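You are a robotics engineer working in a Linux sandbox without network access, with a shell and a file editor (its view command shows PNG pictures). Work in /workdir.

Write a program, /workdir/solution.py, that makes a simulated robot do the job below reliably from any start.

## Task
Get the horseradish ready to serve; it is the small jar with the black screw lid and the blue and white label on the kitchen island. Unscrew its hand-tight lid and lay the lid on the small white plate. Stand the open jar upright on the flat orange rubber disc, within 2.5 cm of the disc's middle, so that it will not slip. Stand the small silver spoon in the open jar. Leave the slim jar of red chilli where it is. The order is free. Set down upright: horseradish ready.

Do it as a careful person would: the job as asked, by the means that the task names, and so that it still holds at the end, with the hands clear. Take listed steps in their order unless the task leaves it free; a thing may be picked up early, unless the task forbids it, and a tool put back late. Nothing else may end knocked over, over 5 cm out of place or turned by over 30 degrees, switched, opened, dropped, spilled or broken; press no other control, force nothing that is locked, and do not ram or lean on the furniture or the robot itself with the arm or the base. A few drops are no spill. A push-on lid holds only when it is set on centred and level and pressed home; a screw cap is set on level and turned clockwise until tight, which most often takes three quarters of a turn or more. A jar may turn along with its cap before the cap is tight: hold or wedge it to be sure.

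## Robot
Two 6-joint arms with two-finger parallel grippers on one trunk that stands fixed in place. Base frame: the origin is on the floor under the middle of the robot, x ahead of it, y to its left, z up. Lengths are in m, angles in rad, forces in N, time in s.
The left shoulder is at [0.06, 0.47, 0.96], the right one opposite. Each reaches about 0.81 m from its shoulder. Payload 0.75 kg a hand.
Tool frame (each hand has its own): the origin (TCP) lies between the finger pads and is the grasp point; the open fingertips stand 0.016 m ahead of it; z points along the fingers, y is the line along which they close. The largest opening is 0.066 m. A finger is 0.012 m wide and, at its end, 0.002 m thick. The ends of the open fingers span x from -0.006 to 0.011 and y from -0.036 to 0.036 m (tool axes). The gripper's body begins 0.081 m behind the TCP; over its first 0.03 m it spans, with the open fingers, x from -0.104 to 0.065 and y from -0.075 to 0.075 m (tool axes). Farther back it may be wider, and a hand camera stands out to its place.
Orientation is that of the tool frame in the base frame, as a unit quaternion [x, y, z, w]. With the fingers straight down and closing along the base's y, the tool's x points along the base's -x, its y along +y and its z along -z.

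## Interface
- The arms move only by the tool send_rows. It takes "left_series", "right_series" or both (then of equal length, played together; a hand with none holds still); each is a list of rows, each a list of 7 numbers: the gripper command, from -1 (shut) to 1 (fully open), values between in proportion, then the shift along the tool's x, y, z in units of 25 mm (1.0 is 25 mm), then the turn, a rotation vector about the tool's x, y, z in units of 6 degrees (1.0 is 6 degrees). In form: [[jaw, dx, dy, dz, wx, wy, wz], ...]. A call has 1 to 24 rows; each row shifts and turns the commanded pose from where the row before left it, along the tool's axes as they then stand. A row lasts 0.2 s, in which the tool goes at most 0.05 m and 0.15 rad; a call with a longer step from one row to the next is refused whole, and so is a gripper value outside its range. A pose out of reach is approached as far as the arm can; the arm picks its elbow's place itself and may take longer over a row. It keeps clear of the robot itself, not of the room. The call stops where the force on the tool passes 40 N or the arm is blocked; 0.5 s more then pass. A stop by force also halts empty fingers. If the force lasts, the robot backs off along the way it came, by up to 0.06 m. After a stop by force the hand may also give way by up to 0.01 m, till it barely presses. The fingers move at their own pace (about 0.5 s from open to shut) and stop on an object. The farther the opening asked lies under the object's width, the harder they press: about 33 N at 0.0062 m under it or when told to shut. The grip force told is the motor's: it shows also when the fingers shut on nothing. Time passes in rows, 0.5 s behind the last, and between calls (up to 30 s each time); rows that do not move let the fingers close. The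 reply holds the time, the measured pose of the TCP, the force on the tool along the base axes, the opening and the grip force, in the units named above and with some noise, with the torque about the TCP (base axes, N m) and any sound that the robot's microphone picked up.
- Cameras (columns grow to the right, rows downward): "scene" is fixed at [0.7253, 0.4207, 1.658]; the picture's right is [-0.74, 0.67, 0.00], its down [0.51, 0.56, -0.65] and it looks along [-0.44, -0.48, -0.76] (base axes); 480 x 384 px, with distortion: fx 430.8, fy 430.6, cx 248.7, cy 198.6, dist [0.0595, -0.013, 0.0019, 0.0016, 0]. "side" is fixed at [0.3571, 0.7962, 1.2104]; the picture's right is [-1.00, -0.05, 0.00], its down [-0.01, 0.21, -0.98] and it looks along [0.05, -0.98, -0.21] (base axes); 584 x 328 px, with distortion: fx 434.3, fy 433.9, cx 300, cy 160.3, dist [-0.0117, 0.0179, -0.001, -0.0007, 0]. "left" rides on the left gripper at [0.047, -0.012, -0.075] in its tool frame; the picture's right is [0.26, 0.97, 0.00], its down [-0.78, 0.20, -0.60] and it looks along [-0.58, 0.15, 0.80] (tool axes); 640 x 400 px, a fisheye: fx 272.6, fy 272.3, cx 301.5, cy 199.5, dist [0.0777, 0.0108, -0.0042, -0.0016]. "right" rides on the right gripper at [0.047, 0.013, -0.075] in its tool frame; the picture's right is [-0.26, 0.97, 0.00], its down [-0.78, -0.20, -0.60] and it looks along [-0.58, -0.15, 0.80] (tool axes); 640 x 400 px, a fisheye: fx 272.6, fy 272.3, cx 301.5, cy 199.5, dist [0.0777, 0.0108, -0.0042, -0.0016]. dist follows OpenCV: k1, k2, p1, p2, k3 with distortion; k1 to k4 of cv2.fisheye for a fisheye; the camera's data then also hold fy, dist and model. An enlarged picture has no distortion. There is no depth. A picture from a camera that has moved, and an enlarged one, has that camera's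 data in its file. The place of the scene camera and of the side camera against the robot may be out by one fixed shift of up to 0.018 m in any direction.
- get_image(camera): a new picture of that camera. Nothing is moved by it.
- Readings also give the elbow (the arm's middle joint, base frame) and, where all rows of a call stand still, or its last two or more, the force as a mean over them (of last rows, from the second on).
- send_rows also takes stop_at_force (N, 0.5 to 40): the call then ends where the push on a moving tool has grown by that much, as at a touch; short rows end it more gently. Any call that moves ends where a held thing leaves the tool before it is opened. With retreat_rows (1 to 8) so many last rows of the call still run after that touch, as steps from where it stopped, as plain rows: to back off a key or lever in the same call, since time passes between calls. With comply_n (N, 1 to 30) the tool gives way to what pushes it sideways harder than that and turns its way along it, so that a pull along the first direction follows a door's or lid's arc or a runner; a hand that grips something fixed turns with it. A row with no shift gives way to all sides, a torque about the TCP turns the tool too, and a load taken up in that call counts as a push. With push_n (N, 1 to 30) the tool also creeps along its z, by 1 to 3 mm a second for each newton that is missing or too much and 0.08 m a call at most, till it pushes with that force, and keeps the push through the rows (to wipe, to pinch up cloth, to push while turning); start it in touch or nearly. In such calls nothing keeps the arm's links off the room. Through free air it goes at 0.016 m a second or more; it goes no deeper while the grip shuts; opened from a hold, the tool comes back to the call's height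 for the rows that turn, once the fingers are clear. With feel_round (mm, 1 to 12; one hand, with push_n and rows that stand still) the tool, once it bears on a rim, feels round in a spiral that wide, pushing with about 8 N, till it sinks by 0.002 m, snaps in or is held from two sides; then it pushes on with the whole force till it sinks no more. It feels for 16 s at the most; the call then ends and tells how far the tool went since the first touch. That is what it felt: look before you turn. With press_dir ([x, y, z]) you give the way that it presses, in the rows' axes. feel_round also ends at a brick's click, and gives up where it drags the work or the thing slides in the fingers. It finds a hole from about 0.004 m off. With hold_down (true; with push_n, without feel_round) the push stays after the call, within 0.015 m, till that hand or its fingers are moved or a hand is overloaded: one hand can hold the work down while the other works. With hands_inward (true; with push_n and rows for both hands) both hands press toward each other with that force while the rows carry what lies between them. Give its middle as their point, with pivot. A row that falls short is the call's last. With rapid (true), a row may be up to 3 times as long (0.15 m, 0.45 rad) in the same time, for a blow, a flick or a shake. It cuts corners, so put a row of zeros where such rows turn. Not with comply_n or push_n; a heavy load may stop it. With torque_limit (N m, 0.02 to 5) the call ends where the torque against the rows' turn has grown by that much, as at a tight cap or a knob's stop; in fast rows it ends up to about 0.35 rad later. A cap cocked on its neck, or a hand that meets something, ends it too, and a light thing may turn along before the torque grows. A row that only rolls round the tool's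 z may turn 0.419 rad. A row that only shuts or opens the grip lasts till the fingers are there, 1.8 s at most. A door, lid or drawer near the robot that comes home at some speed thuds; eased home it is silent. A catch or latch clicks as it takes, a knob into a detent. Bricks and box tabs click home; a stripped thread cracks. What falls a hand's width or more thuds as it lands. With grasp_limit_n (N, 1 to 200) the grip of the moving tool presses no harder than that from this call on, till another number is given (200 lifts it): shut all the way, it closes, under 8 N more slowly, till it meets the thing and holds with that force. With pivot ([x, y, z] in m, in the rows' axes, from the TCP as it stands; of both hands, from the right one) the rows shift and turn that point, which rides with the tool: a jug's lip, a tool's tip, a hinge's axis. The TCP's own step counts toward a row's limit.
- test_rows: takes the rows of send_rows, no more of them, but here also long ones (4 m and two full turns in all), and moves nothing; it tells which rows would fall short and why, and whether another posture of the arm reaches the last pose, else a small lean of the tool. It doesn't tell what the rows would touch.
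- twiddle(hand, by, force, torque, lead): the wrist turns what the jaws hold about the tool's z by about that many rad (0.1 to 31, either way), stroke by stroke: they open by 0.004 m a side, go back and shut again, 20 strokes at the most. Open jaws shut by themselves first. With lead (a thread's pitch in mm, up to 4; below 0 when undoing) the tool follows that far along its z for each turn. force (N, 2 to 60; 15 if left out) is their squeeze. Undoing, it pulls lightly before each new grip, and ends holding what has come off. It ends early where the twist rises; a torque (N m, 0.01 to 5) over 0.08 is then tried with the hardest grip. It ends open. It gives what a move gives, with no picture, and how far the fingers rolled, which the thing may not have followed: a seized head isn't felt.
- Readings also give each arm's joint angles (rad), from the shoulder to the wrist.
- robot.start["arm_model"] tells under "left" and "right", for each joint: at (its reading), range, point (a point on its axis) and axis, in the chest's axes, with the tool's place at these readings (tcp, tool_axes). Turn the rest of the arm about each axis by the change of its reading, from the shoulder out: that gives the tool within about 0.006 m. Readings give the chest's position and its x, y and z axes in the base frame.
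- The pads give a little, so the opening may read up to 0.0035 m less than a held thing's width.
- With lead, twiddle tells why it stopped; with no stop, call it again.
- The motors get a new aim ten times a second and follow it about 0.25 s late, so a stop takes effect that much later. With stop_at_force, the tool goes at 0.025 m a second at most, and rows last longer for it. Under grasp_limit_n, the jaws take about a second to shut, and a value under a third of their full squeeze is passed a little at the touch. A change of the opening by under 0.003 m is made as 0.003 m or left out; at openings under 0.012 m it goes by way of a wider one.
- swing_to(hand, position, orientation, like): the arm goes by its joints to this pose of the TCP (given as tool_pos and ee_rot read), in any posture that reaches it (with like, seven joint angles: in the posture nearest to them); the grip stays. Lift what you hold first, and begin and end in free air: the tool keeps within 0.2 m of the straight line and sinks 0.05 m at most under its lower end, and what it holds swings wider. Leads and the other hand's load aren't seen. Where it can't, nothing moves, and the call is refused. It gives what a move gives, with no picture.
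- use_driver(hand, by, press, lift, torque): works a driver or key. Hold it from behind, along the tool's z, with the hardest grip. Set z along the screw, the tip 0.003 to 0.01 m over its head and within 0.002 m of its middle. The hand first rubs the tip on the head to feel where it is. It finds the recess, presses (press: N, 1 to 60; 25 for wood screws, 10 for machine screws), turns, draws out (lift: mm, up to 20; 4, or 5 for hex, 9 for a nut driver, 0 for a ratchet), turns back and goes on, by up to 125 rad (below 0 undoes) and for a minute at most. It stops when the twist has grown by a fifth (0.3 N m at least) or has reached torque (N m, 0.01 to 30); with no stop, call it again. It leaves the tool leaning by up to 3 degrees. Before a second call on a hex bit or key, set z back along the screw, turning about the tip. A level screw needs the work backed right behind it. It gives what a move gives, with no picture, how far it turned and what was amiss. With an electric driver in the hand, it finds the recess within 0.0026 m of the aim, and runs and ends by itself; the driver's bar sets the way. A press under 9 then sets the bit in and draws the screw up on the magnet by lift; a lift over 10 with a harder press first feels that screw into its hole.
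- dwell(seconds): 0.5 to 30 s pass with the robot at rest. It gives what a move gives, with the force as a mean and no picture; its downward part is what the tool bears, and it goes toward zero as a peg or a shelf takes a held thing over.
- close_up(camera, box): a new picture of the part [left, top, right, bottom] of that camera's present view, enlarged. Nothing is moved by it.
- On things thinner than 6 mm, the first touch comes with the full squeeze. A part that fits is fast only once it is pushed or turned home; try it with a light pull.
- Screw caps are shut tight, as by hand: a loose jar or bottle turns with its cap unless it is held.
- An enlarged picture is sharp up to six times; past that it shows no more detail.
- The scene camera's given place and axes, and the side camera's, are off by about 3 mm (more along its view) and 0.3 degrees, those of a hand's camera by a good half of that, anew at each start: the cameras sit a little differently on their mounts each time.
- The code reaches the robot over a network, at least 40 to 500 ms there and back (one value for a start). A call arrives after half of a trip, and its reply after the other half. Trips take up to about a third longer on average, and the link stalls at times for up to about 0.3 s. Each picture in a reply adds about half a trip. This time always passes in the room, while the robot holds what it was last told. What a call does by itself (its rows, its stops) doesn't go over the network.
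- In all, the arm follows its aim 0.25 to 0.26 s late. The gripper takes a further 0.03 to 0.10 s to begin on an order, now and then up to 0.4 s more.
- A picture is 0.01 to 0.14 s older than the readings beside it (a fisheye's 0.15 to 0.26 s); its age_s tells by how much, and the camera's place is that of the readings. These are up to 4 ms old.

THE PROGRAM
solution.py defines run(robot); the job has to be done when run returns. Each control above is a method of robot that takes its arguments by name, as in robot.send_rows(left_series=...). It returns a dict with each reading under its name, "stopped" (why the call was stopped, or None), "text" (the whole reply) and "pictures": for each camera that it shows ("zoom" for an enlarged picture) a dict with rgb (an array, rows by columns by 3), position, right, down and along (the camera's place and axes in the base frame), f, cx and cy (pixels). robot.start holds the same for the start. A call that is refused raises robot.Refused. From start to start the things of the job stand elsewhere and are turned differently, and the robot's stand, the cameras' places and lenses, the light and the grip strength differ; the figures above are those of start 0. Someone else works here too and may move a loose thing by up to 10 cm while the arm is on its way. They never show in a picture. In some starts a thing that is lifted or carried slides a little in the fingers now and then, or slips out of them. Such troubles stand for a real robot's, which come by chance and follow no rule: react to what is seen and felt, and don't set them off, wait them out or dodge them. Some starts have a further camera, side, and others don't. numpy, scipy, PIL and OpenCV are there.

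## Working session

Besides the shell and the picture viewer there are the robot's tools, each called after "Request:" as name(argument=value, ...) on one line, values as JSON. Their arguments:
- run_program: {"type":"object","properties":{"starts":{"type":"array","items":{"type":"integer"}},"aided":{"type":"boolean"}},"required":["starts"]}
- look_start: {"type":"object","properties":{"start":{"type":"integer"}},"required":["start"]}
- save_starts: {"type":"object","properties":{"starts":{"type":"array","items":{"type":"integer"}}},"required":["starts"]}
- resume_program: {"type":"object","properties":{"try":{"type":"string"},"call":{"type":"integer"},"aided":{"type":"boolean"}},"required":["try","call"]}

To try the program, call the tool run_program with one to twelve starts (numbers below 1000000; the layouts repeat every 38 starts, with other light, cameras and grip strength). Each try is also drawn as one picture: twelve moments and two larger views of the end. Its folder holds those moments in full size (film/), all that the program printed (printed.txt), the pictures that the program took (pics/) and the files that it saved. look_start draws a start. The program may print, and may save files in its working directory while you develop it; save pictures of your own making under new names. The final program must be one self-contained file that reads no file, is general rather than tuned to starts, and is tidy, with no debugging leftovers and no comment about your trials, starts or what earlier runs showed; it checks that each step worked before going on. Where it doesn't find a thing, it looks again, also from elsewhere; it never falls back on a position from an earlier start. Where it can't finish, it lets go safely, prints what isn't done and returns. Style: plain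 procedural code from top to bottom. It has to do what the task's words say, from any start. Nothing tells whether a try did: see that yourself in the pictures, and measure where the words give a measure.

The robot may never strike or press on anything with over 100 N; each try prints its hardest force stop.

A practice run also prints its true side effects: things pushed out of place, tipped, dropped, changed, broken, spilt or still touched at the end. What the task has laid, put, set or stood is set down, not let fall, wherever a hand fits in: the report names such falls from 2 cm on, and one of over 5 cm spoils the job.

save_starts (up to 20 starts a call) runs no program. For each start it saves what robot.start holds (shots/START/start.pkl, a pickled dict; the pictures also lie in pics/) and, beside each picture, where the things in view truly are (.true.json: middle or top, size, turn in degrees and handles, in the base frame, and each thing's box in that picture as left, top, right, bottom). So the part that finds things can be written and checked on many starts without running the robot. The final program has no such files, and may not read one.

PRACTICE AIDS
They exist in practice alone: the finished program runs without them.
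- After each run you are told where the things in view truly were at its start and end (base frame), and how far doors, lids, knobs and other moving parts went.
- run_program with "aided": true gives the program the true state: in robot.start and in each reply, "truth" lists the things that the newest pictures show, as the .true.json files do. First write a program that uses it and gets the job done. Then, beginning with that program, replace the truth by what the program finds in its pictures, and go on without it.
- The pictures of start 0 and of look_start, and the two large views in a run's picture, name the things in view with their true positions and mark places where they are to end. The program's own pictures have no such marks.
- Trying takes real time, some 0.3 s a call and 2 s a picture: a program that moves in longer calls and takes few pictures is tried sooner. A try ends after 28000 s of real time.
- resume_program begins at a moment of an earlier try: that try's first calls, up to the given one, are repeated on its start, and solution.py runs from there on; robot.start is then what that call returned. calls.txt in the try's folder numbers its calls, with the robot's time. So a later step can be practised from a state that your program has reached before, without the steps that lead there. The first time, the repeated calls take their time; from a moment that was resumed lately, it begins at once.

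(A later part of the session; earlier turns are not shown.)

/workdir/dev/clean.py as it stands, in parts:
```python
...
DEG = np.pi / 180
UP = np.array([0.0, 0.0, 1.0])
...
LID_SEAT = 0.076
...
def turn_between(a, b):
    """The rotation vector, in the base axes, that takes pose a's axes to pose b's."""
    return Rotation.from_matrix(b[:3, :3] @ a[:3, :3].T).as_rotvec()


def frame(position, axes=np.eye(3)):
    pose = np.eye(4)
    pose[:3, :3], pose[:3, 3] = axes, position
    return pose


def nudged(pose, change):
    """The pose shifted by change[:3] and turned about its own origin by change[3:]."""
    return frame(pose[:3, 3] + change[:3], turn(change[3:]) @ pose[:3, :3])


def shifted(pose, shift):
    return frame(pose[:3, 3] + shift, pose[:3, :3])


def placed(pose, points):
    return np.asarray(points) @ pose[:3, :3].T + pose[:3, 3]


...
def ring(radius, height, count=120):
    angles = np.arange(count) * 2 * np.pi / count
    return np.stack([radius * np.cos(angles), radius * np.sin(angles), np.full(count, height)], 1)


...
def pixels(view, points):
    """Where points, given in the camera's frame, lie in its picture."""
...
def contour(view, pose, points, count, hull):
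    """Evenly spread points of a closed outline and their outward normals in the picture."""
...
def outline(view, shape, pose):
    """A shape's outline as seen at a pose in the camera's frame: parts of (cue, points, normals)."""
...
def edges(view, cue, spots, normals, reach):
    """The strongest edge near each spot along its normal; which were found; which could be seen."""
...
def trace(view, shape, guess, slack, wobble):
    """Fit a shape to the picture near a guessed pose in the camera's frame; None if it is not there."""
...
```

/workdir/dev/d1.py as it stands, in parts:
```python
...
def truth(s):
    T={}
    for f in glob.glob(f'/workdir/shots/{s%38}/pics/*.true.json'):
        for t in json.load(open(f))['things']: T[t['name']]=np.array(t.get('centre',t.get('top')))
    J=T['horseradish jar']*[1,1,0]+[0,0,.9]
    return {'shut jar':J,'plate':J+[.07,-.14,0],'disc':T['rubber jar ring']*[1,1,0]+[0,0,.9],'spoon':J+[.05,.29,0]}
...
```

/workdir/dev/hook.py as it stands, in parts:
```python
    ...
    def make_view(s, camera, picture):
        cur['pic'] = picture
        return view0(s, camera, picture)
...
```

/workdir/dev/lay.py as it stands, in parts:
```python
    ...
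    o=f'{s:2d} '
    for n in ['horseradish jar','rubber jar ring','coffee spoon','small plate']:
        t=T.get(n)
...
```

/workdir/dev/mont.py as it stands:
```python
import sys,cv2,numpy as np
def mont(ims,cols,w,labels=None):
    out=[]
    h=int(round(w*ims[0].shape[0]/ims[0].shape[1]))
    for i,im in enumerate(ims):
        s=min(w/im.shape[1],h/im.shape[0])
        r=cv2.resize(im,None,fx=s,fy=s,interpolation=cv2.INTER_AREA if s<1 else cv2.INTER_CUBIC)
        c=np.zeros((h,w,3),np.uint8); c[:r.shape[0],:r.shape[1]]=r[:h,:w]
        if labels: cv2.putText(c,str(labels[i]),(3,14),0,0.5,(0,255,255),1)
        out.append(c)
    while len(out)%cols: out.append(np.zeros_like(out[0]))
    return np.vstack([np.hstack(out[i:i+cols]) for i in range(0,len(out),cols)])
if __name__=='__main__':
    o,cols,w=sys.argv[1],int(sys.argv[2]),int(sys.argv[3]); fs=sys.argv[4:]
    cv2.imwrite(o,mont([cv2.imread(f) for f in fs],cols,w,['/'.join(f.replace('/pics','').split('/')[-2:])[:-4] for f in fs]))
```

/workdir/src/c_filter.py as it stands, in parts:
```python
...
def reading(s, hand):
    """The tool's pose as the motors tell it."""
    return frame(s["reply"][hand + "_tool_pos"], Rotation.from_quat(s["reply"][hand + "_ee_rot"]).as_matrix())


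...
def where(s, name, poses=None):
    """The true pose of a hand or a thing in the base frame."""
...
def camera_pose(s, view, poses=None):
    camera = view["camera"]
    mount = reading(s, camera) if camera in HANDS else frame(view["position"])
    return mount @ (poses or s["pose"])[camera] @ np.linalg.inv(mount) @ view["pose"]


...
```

```bash
cd /workdir && cat > dev/rp.py <<'E'
"""Replay helpers: load the current source and a run's log."""
import pickle,glob,copy,sys,os
sys.path.insert(0,'/workdir/dev')
exec(''.join(open(f).read() for f in sorted(glob.glob('/workdir/src/*.py'))))
from mont import mont
np.set_printoptions(precision=1,suppress=True,linewidth=200)
def load(run): return pickle.load(open(glob.glob('/workdir/runs/'+run+'/log.pkl')[0],'rb'))
class Fake:
    def __init__(s,e): s.e=e
    def get_image(s,camera): return dict(s.e['s']['reply'],pictures={camera:s.e['pic']})
def state(e):
    s=copy.deepcopy(e['s']); s['robot']=Fake(e); return s
def draw(view,items,box=None,k=3,gamma=0.6):
    im=(255*(view['rgb'][...,::-1]/255.)**gamma).astype(np.uint8)
    x0,y0,x1,y1=box or (0,0,im.shape[1],im.shape[0])
    im=cv2.resize(im[y0:y1,x0:x1],None,fx=k,fy=k,interpolation=cv2.INTER_CUBIC)
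    for sp,col in items:
        for p in sp:
            if np.isfinite(p).all() and np.abs(p).max()<5000: cv2.circle(im,(int((p[0]-x0+.5)*k),int((p[1]-y0+.5)*k)),1,col,-1)
    return im
def model(view,shape,pose): return np.vstack([pixels(view,placed(pose,p[1])) for p in outline(view,shape,pose)])
E
cat > dev/t2.py <<'E'
from rp import *
L=load('006_start0'); ims=[]
for i in (5,6,8,9,10,13):
    e=L[i]; s=state(e); v=make_view(s,e['camera'],e['pic'])
    g=np.linalg.inv(camera_pose(s,v))@where(s,'jar')
    f=trace(v,'shut jar',g,0.006,3*DEG)
    print(i,f['quality'],(f['pose'][:3,3]-g[:3,3])*1000,turn_between(g,f['pose'])/DEG)
    box=(170,0,450,360) if e['camera']=='left' else (170,0,450,280)
    im=draw(v,[(model(v,'shut jar',f['pose']),(0,255,0)),(f['spots'],(0,0,255))],box,2.3)
    ims.append(im)
cv2.imwrite('/workdir/dev/m1.png',np.vstack([np.hstack(ims[:3]),np.hstack(ims[3:])]))
E
cd dev && python3 t2.py
```

```text
5 0.5 [-0.1  2.4  4.9] [-0.5 -0.1  0.3]
6 0.28 [0.4 3.9 0.3] [1.4 0.3 0.3]
8 0.42 [-0.3  1.4 -6.6] [2.  0.3 0.2]
9 0.5 [ 0.9  2.2 -0.5] [-1.8  0.1 -0.2]
10 0.5208333333333334 [-1.2  2.6 -2.5] [-0.1 -0.5 -1. ]Traceback (most recent call last):
  File "/workdir/dev/t2.py", line 7, in <module>
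    print(i,f['quality'],(f['pose'][:3,3]-g[:3,3])*1000,turn_between(g,f['pose'])/DEG)
            ~^^^^^^^^^^^
TypeError: 'NoneType' object is not subscriptable
```

View /workdir/dev/m1.png

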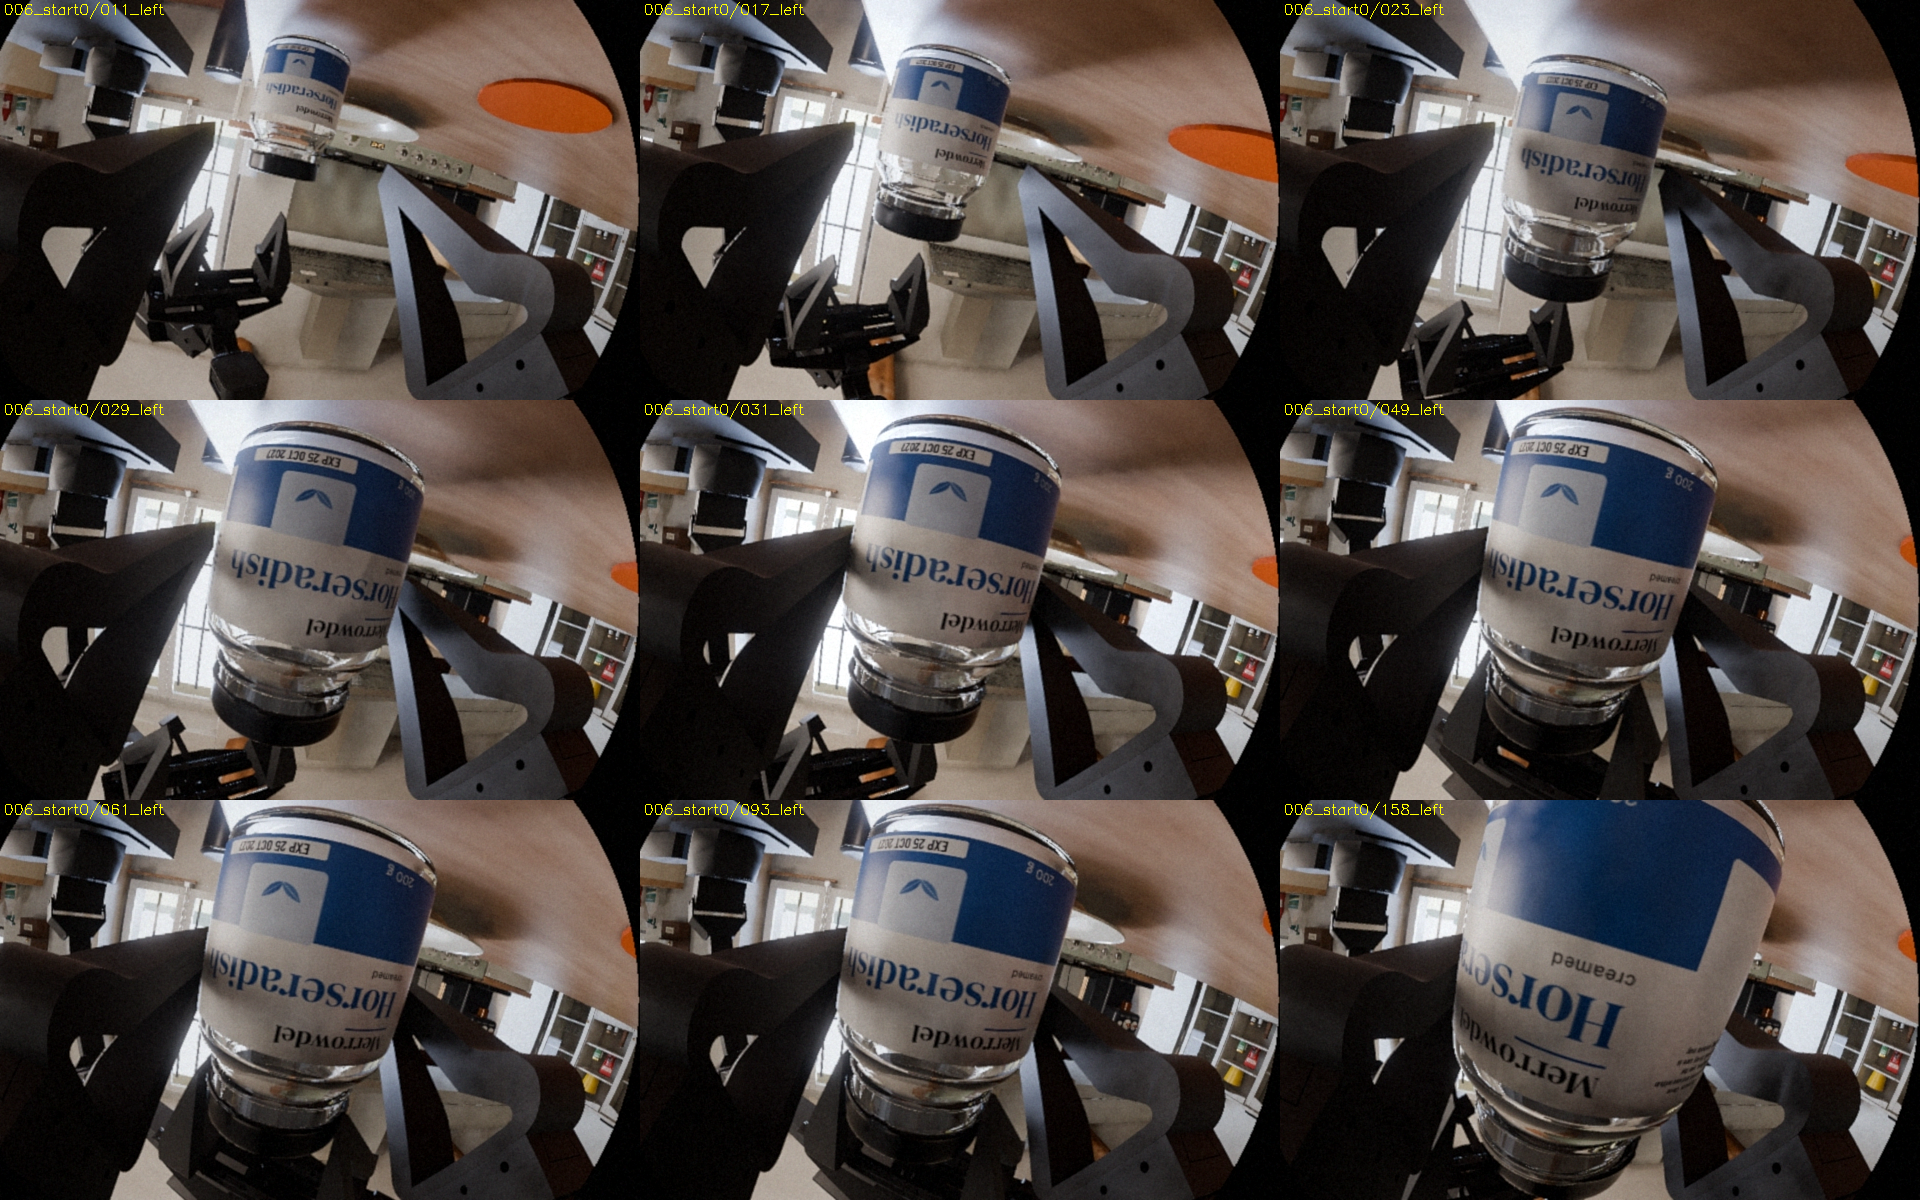

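```bash
cd /workdir/dev && cat > t2.py <<'E'
from rp import *
L=load('006_start0'); ims=[]
for i in (5,6,8,9,10,15):
    e=L[i]; s=state(e); v=make_view(s,e['camera'],e['pic'])
    g=np.linalg.inv(camera_pose(s,v))@where(s,'jar')
    f=trace(v,'shut jar',g,0.006,3*DEG)
    if f is None: f=dict(pose=g,spots=[],quality=0)
    print(i,f['quality'],(f['pose'][:3,3]-g[:3,3])*1000,turn_between(g,f['pose'])/DEG)
    box=(170,0,450,360) if e['camera']=='left' else (170,0,450,250)
    im=draw(v,[(model(v,'shut jar',f['pose']),(0,255,0)),(f['spots'],(0,0,255))],box,2)
    ims.append(im)
cv2.imwrite('/workdir/dev/m1.png',np.vstack([np.hstack(ims[:3]),np.hstack(ims[3:])]))
E
python3 t2.py
```

```text
5 0.5 [-0.1  2.4  4.9] [-0.5 -0.1  0.3]
6 0.28 [0.4 3.9 0.3] [1.4 0.3 0.3]
8 0.42 [-0.3  1.4 -6.6] [2.  0.3 0.2]
9 0.5 [ 0.9  2.2 -0.5] [-1.8  0.1 -0.2]
10 0.5208333333333334 [-1.2  2.6 -2.5] [-0.1 -0.5 -1. ]
15 0.375 [ 2.2 -0.8 -3.7] [ 0.1 -0.6 -0.9]
```

View /workdir/dev/m1.png

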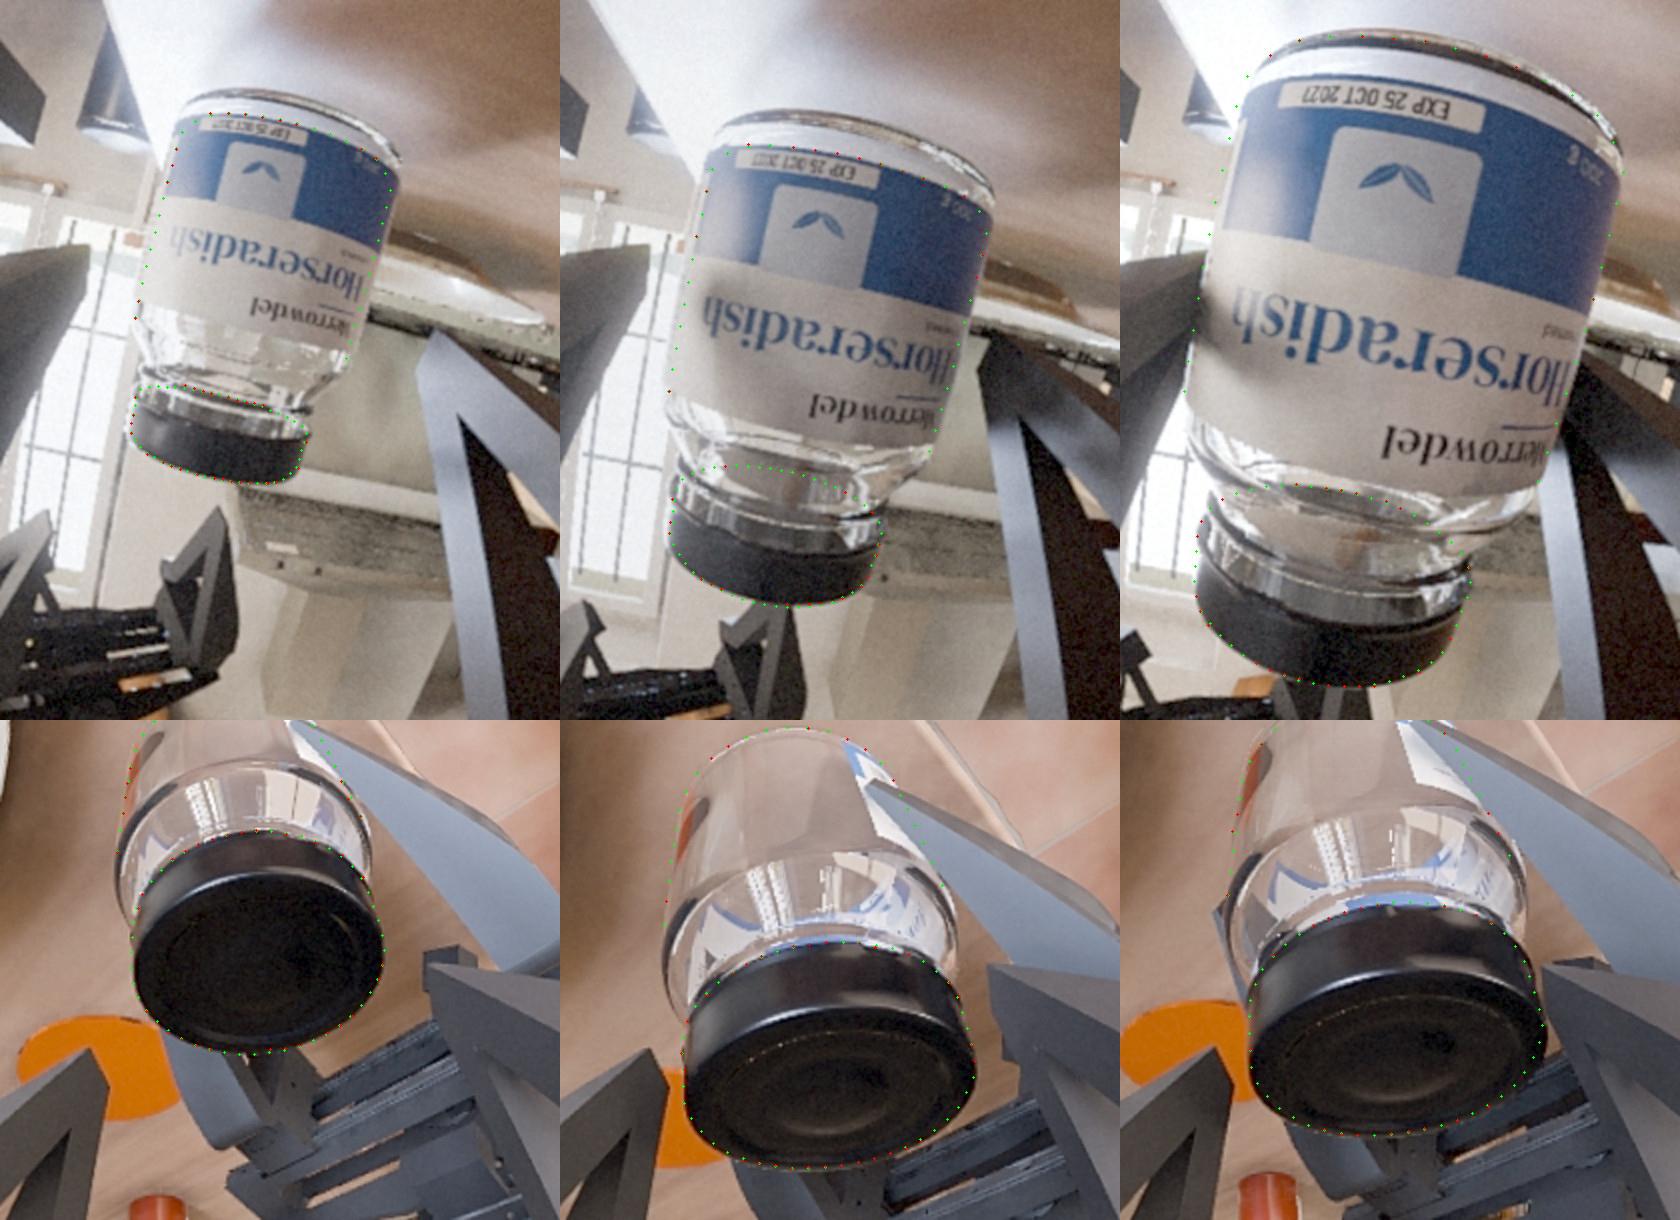

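```bash
cd /workdir/dev && cat > t3.py <<'E'
from rp import *
from scipy.optimize import least_squares
L=load('006_start0')
# joint fit of the lid's profile over the right camera's views
views=[]
for i in (3,9,10,13,15,17,19):
    e=L[i]; s=state(e); v=make_view(s,e['camera'],e['pic'])
    s['pose']['right']=L[9]['after']['right']
    g=np.linalg.inv(camera_pose(s,v))@where(s,'jar')@frame([0,0,LID_SEAT])
    f=trace(v,'lid',g,0.012,3*DEG); views.append([v,f['pose']]); print(i,f['quality'])
def prof(p): return ((p[0],0.0),(p[1],p[2]),(p[3],p[4]),(p[5],0.013))
p=np.array([.0255,.0253,.010,.0247,.012,.0232])
for it in range(6):
    LID=prof(p); data=[]
    for v,pose in views:
        cue,pts,nor=outline(v,'lid',pose)[0]
        pts,nor=contour(v,pose,np.vstack([ring(r,h,240) for r,h in LID]),120,True)
        sp,found,seen=edges(v,'dark',pixels(v,placed(pose,pts)),nor,4)
        data.append((pts[found],sp[found],nor[found]))
    z0=[h for r,h in LID]; r0=np.array([r for r,h in LID])
    def res(x):
        dr=np.r_[0,x[:3]]; out=[]
        for k,((v,pose),(pts,sp,nor)) in enumerate(zip(views,data)):
            q=pts.copy(); q[:,:2]*=(1+np.interp(pts[:,2],z0,dr)/np.hypot(pts[:,0],pts[:,1]))[:,None]
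            q[:,2]+=x[3]*(pts[:,2]<0.002)
            c=x[4+6*k:10+6*k]
            out.append(np.sum((pixels(v,placed(nudged(pose,c),q))-sp)*nor,1)); out.append(c[3:]/(2*DEG))
        return np.r_[np.concatenate(out),x[:3]/0.002]
    r=least_squares(res,np.zeros(4+6*len(views)),loss='cauchy',f_scale=0.5,x_scale=0.001)
    for k,vw in enumerate(views): vw[1]=nudged(vw[1],r.x[4+6*k:10+6*k])
    p[[1,3,5]]+=r.x[:3]; print(p*1000,r.x[3]*1000,np.median(np.abs(r.fun)),(np.abs(r.fun)<1).mean())
ims=[draw(v,[(pixels(v,placed(pose,d[0])),(0,255,0)),(d[1],(0,0,255))],(200,30,420,260),3) for (v,pose),d in zip(views,data)][1:]
cv2.imwrite('m1.png',mont(ims,3,660))
for (v,pose),i in zip(views,(3,9,10,13,15,17,19)):
    T=np.linalg.inv(reading(L[i]['s'],'right'))@v['pose']@pose; print(i,placed(T,[0,0,.0065])*1000,np.round(T[:3,2],3))
E
python3 t3.py
```

```text
3 0.72
9 0.64
10 0.6521739130434783
13 0.38
15 0.6046511627906976
17 0.32608695652173914
19 0.37777777777777777
[25.5 24.9 10.  24.5 12.  22.8] -0.773862317139376 0.21737416992033295 0.8283261802575107
[25.5 24.8 10.  24.5 12.  22.4] -0.530450551946036 0.24893327369776047 0.8704
[25.5 24.8 10.  24.6 12.  22.3] -0.4971881686313289 0.2163638024970212 0.8816855753646677
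[25.5 24.9 10.  24.7 12.  22.3] -0.42682674590426256 0.21349006212875724 0.8768
[25.5 24.8 10.  24.6 12.  22.3] -0.3888058711184854 0.21154313589954077 0.8686708860759493
[25.5 24.8 10.  24.6 12.  22.3] -0.22358895878608165 0.22089162801656875 0.8871473354231975
3 [-16.3   0.8  78.1] [-0.4  0.  -0.9]
9 [10.1  1.4 30. ] [-0.4  0.  -0.9]
10 [-2.6  0.4  4.8] [-0.4  0.  -0.9]
13 [-14.   -2.2   5. ] [-0.3 -0.  -0.9]
15 [3.1 2.5 6.4] [-0.5 -0.  -0.9]
17 [ 1.6  4.3 14.3] [-0.5  0.  -0.9]
19 [ 0.9  4.2 14.2] [-0.4  0.  -0.9]
```

View /workdir/dev/m1.png

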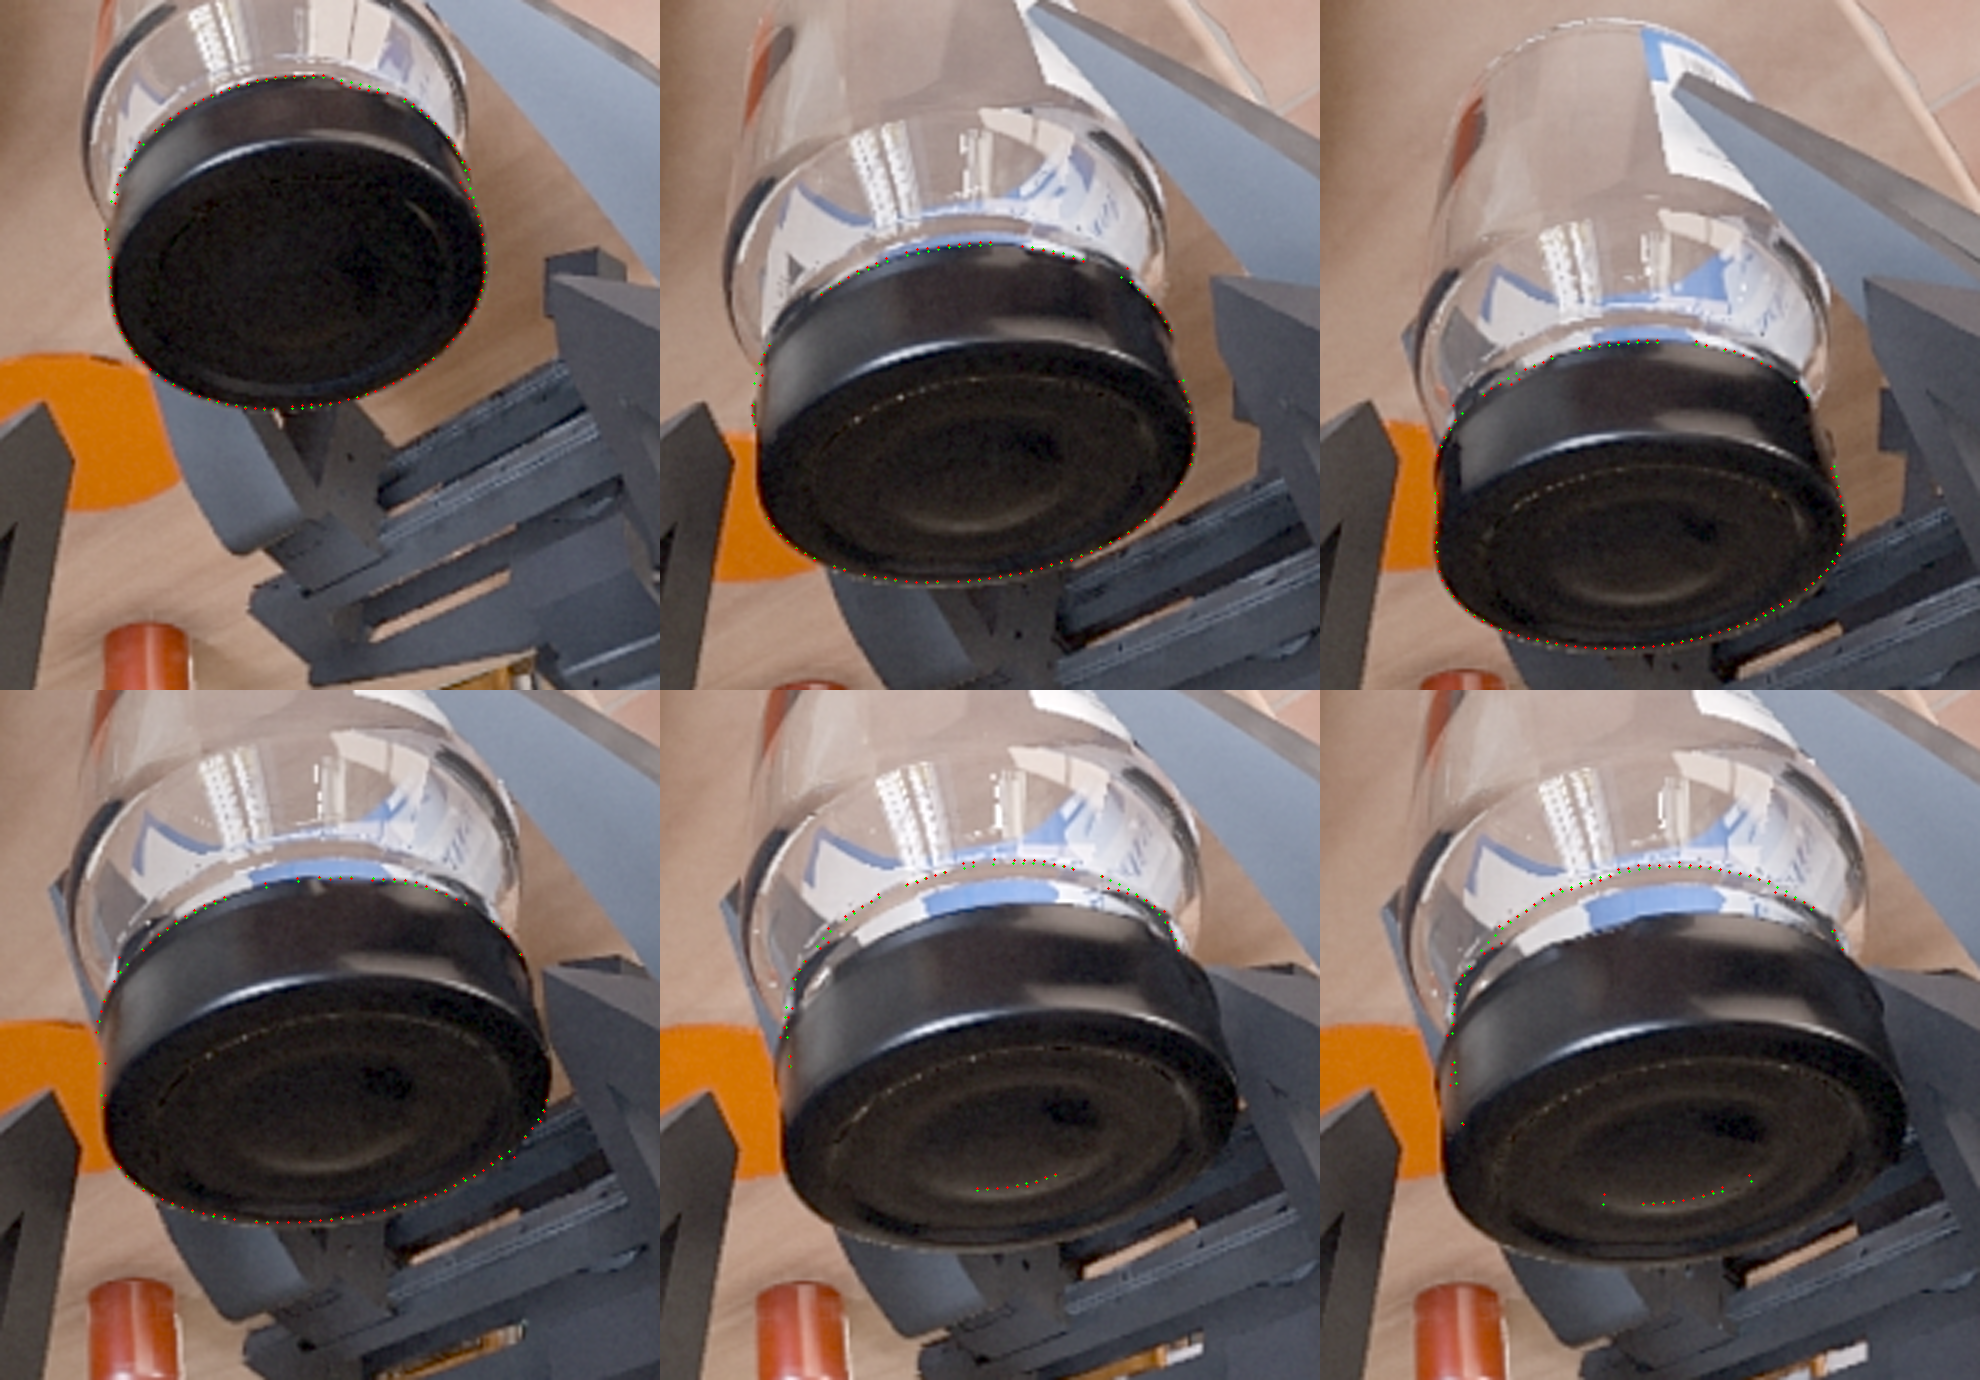

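```bash
cd /workdir/dev && cat > t4.py <<'E'
from rp import *
from scipy.optimize import least_squares
import json
print([ [t['yaw'] for t in json.load(open(f'/workdir/shots/{k}/pics/000_scene.true.json'))['things'] if t['name'] in('horseradish jar','coffee spoon')] for k in range(38)])
L=load('006_start0')
LID=((0.0255,0.0),(0.0249,0.010),(0.0246,0.012),(0.0226,0.013))
views=[]
for i in (4,5,6,7,8,12,14):
    e=L[i]; s=state(e); v=make_view(s,e['camera'],e['pic'])
    rgb=cv2.GaussianBlur(v['rgb'].astype(np.float32),(0,0),0.7); r,g_,b=cv2.split(rgb)
    v['cue']['blue']=3*(b-r)/(b+r+20); m=rgb.mean(2); v['cue']['dark']=-2*m/(m+40)
    g=np.linalg.inv(camera_pose(s,v))@where(s,'jar')
    if i>=12: g=np.linalg.inv(v['pose'])@shifted(v['pose']@views[4][1],[0,0,0]); g=shifted(views[4][1],-0.008*(v['pose'][:3,:3].T@reading(s,'left')[:3,2]))
    views.append([v,g])
def parts(v,pose,z1,z2):
    eye=np.linalg.inv(pose)[:3,3]; out=[]
    pts,nor=contour(v,pose,np.vstack([ring(r,h+LID_SEAT,240) for r,h in LID]),80,True); k=pts[:,2]>LID_SEAT+0.002
    out.append(('dark',pts[k],nor[k],0))
    pts,nor=contour(v,pose,np.vstack([ring(.03,0.005,240),ring(.03,0.06,240)]),100,True); k=(pts[:,2]>0.008)&(pts[:,2]<0.055)
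    out.append(('glass',pts[k],nor[k],0))
    for j,(z,sg) in enumerate(((z1,-1),(z2,1))):
        pts=ring(.03,z,70); pts=pts[((eye-pts)[:,:2]*pts[:,:2]).sum(1)>0.3*0.03*np.linalg.norm(eye[:2])]
        t=np.cross(UP,pts)*0.01; a=pixels(v,placed(pose,pts+t))-pixels(v,placed(pose,pts-t)); n=a[:,::-1]*[1,-1]; n/=np.linalg.norm(n,axis=1)[:,None]
        u=pixels(v,placed(pose,pts+UP*0.001*sg))-pixels(v,placed(pose,pts)); n*=np.sign((n*u).sum(1))[:,None]
        out.append(('blue',pts,n,j+1))
    return out
z=np.array([0.008,0.027])
for reach in (12,10,8,6,4,3,2,2):
    data=[]
    for v,pose in views:
        d=[]
        for cue,pts,nor,j in parts(v,pose,*z):
            sp,found,seen=edges(v,cue,pixels(v,placed(pose,pts)),nor,reach); d.append((pts[found],sp[found],nor[found],np.full(found.sum(),j)))
        data.append([np.concatenate(x) for x in zip(*d)])
    def res(x):
        out=[]
        for k,((v,pose),(pts,sp,nor,j)) in enumerate(zip(views,data)):
            q=pts+np.r_[0,x[:2]][j][:,None]*UP; c=x[2+6*k:8+6*k]
            out.append(np.sum((pixels(v,placed(nudged(pose,c),q))-sp)*nor,1)); out.append(c[3:]/(2*DEG))
        return np.concatenate(out)
    r=least_squares(res,np.zeros(2+6*len(views)),loss='cauchy',f_scale=reach/4,x_scale=0.001)
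    for k,vw in enumerate(views): vw[1]=nudged(vw[1],r.x[2+6*k:8+6*k])
    z+=r.x[:2]; print(z*1000,np.median(np.abs(r.fun)),(np.abs(r.fun)<1).mean())
ims=[]
for (v,pose),d,i in zip(views,data,(4,5,6,7,8,12,14)):
    T=np.linalg.inv(reading(L[i]['s'],'left'))@v['pose']@pose; print(i,placed(T,[0,0,.038])*1000,np.round(T[:3,2]*100,1), (v['pose']@pose)[:3,3]*1000)
    eye=np.linalg.inv(pose)[:3,3]; e=eye[:2]/np.linalg.norm(eye[:2]); side=np.array([-e[1],e[0],0]); fr=np.r_[e,0]
    if i in (5,6,8):
        # picture on the plane through the axis, square to the view; and on the front meridian
        rr,zz=np.meshgrid(np.arange(-36,36,.125)/1000,np.arange(95,-5,-.125)/1000)
        D=np.linalg.norm(eye[:2]); sn=np.clip(rr/D,-1,1)
        P=rr[...,None]*(side*np.sqrt(1-sn**2)[...,None]+fr*sn[...,None])+zz[...,None]*UP
        sp=pixels(v,placed(pose,P)).astype(np.float32); im=cv2.remap((255*(v['rgb'][...,::-1]/255.)**.7).astype(np.uint8),sp[...,0],sp[...,1],cv2.INTER_CUBIC)
        for h in range(0,95,5):
            y=int((95-h)*8); cv2.line(im,(0,y),(25,y),(0,255,0),1); cv2.line(im,(551,y),(576,y),(0,255,0),1); cv2.putText(im,str(h),(26,y+4),0,.4,(0,255,0))
        for q in (20,25,30):
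            for sg in (-1,1):
                for h in range(0,95,5): cv2.circle(im,(int((36+sg*q)*8),int((95-h)*8)),1,(0,0,255),-1)
        ims.append(im)
cv2.imwrite('m1.png',np.hstack(ims))
E
python3 t4.py
```

```text
[[-180.0, -90.0], [-180.0, -90.0], [-180.0, -90.0], [180.0, -90.0], [-180.0, -90.0], [-180.0, -90.0], [180.0, -90.0], [-180.0, -90.0], [-180.0, -90.0], [180.0, -90.0], [180.0, -90.0], [-180.0, -90.0], [-180.0, -90.0], [180.0, -90.0], [180.0, -90.0], [-180.0, -90.0], [-180.0, -90.0], [180.0, -90.0], [-180.0, -90.0], [180.0, -90.0], [180.0, -90.0], [-180.0, -90.0], [180.0, -90.0], [-180.0, -90.0], [180.0, -90.0], [-180.0, -90.0], [180.0, -90.0], [180.0, -90.0], [-180.0, -90.0], [-180.0, -90.0], [180.0, -90.0], [180.0, -90.0], [-180.0, -90.0], [-180.0, -90.0], [-180.0, -90.0], [180.0, -90.0], [180.0, -90.0], [180.0, -90.0]]
[ 9.  24.7] 0.8500572439466343 0.5681470137825421
[ 8.8 24.6] 0.67917301044573 0.6440677966101694
[ 8.8 24.6] 0.6138374284128513 0.6722817764165391
[ 9.3 25.1] 0.4801318743631936 0.7366666666666667
[ 9.3 25. ] 0.3702374385630976 0.8141263940520446
[ 9.3 25. ] 0.2885644788556275 0.865546218487395
[ 9.5 25.1] 0.17293581961579615 0.9539951573849879
[ 9.5 25.2] 0.16248588703002864 0.9379474940334129
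4 [ -3.9  -0.7 124.6] [-88.4  -3.3 -46.6] [ 418.1 -110.7  894.3]
5 [-9.9  0.2 59.8] [-93.5  -0.  -35.4] [416.9 -99.7 904.8]
6 [-9.6  0.2 25. ] [-93.5   2.6 -35.5] [417.8 -97.5 904.5]
7 [0.1 1.3 2.9] [-91.4  -0.1 -40.5] [ 420.3 -101.6  904.9]
8 [ 1.5 -0.5  3.4] [-91.6   0.1 -40. ] [ 419.  -101.4  905.3]
12 [ 4.2 -0.3 -3.5] [-95.2   1.5 -30.5] [418.4 -92.9 917.3]
14 [ 4.2 -0.1 -4.2] [-94.8   2.  -31.9] [419.3 -92.8 921.4]
```

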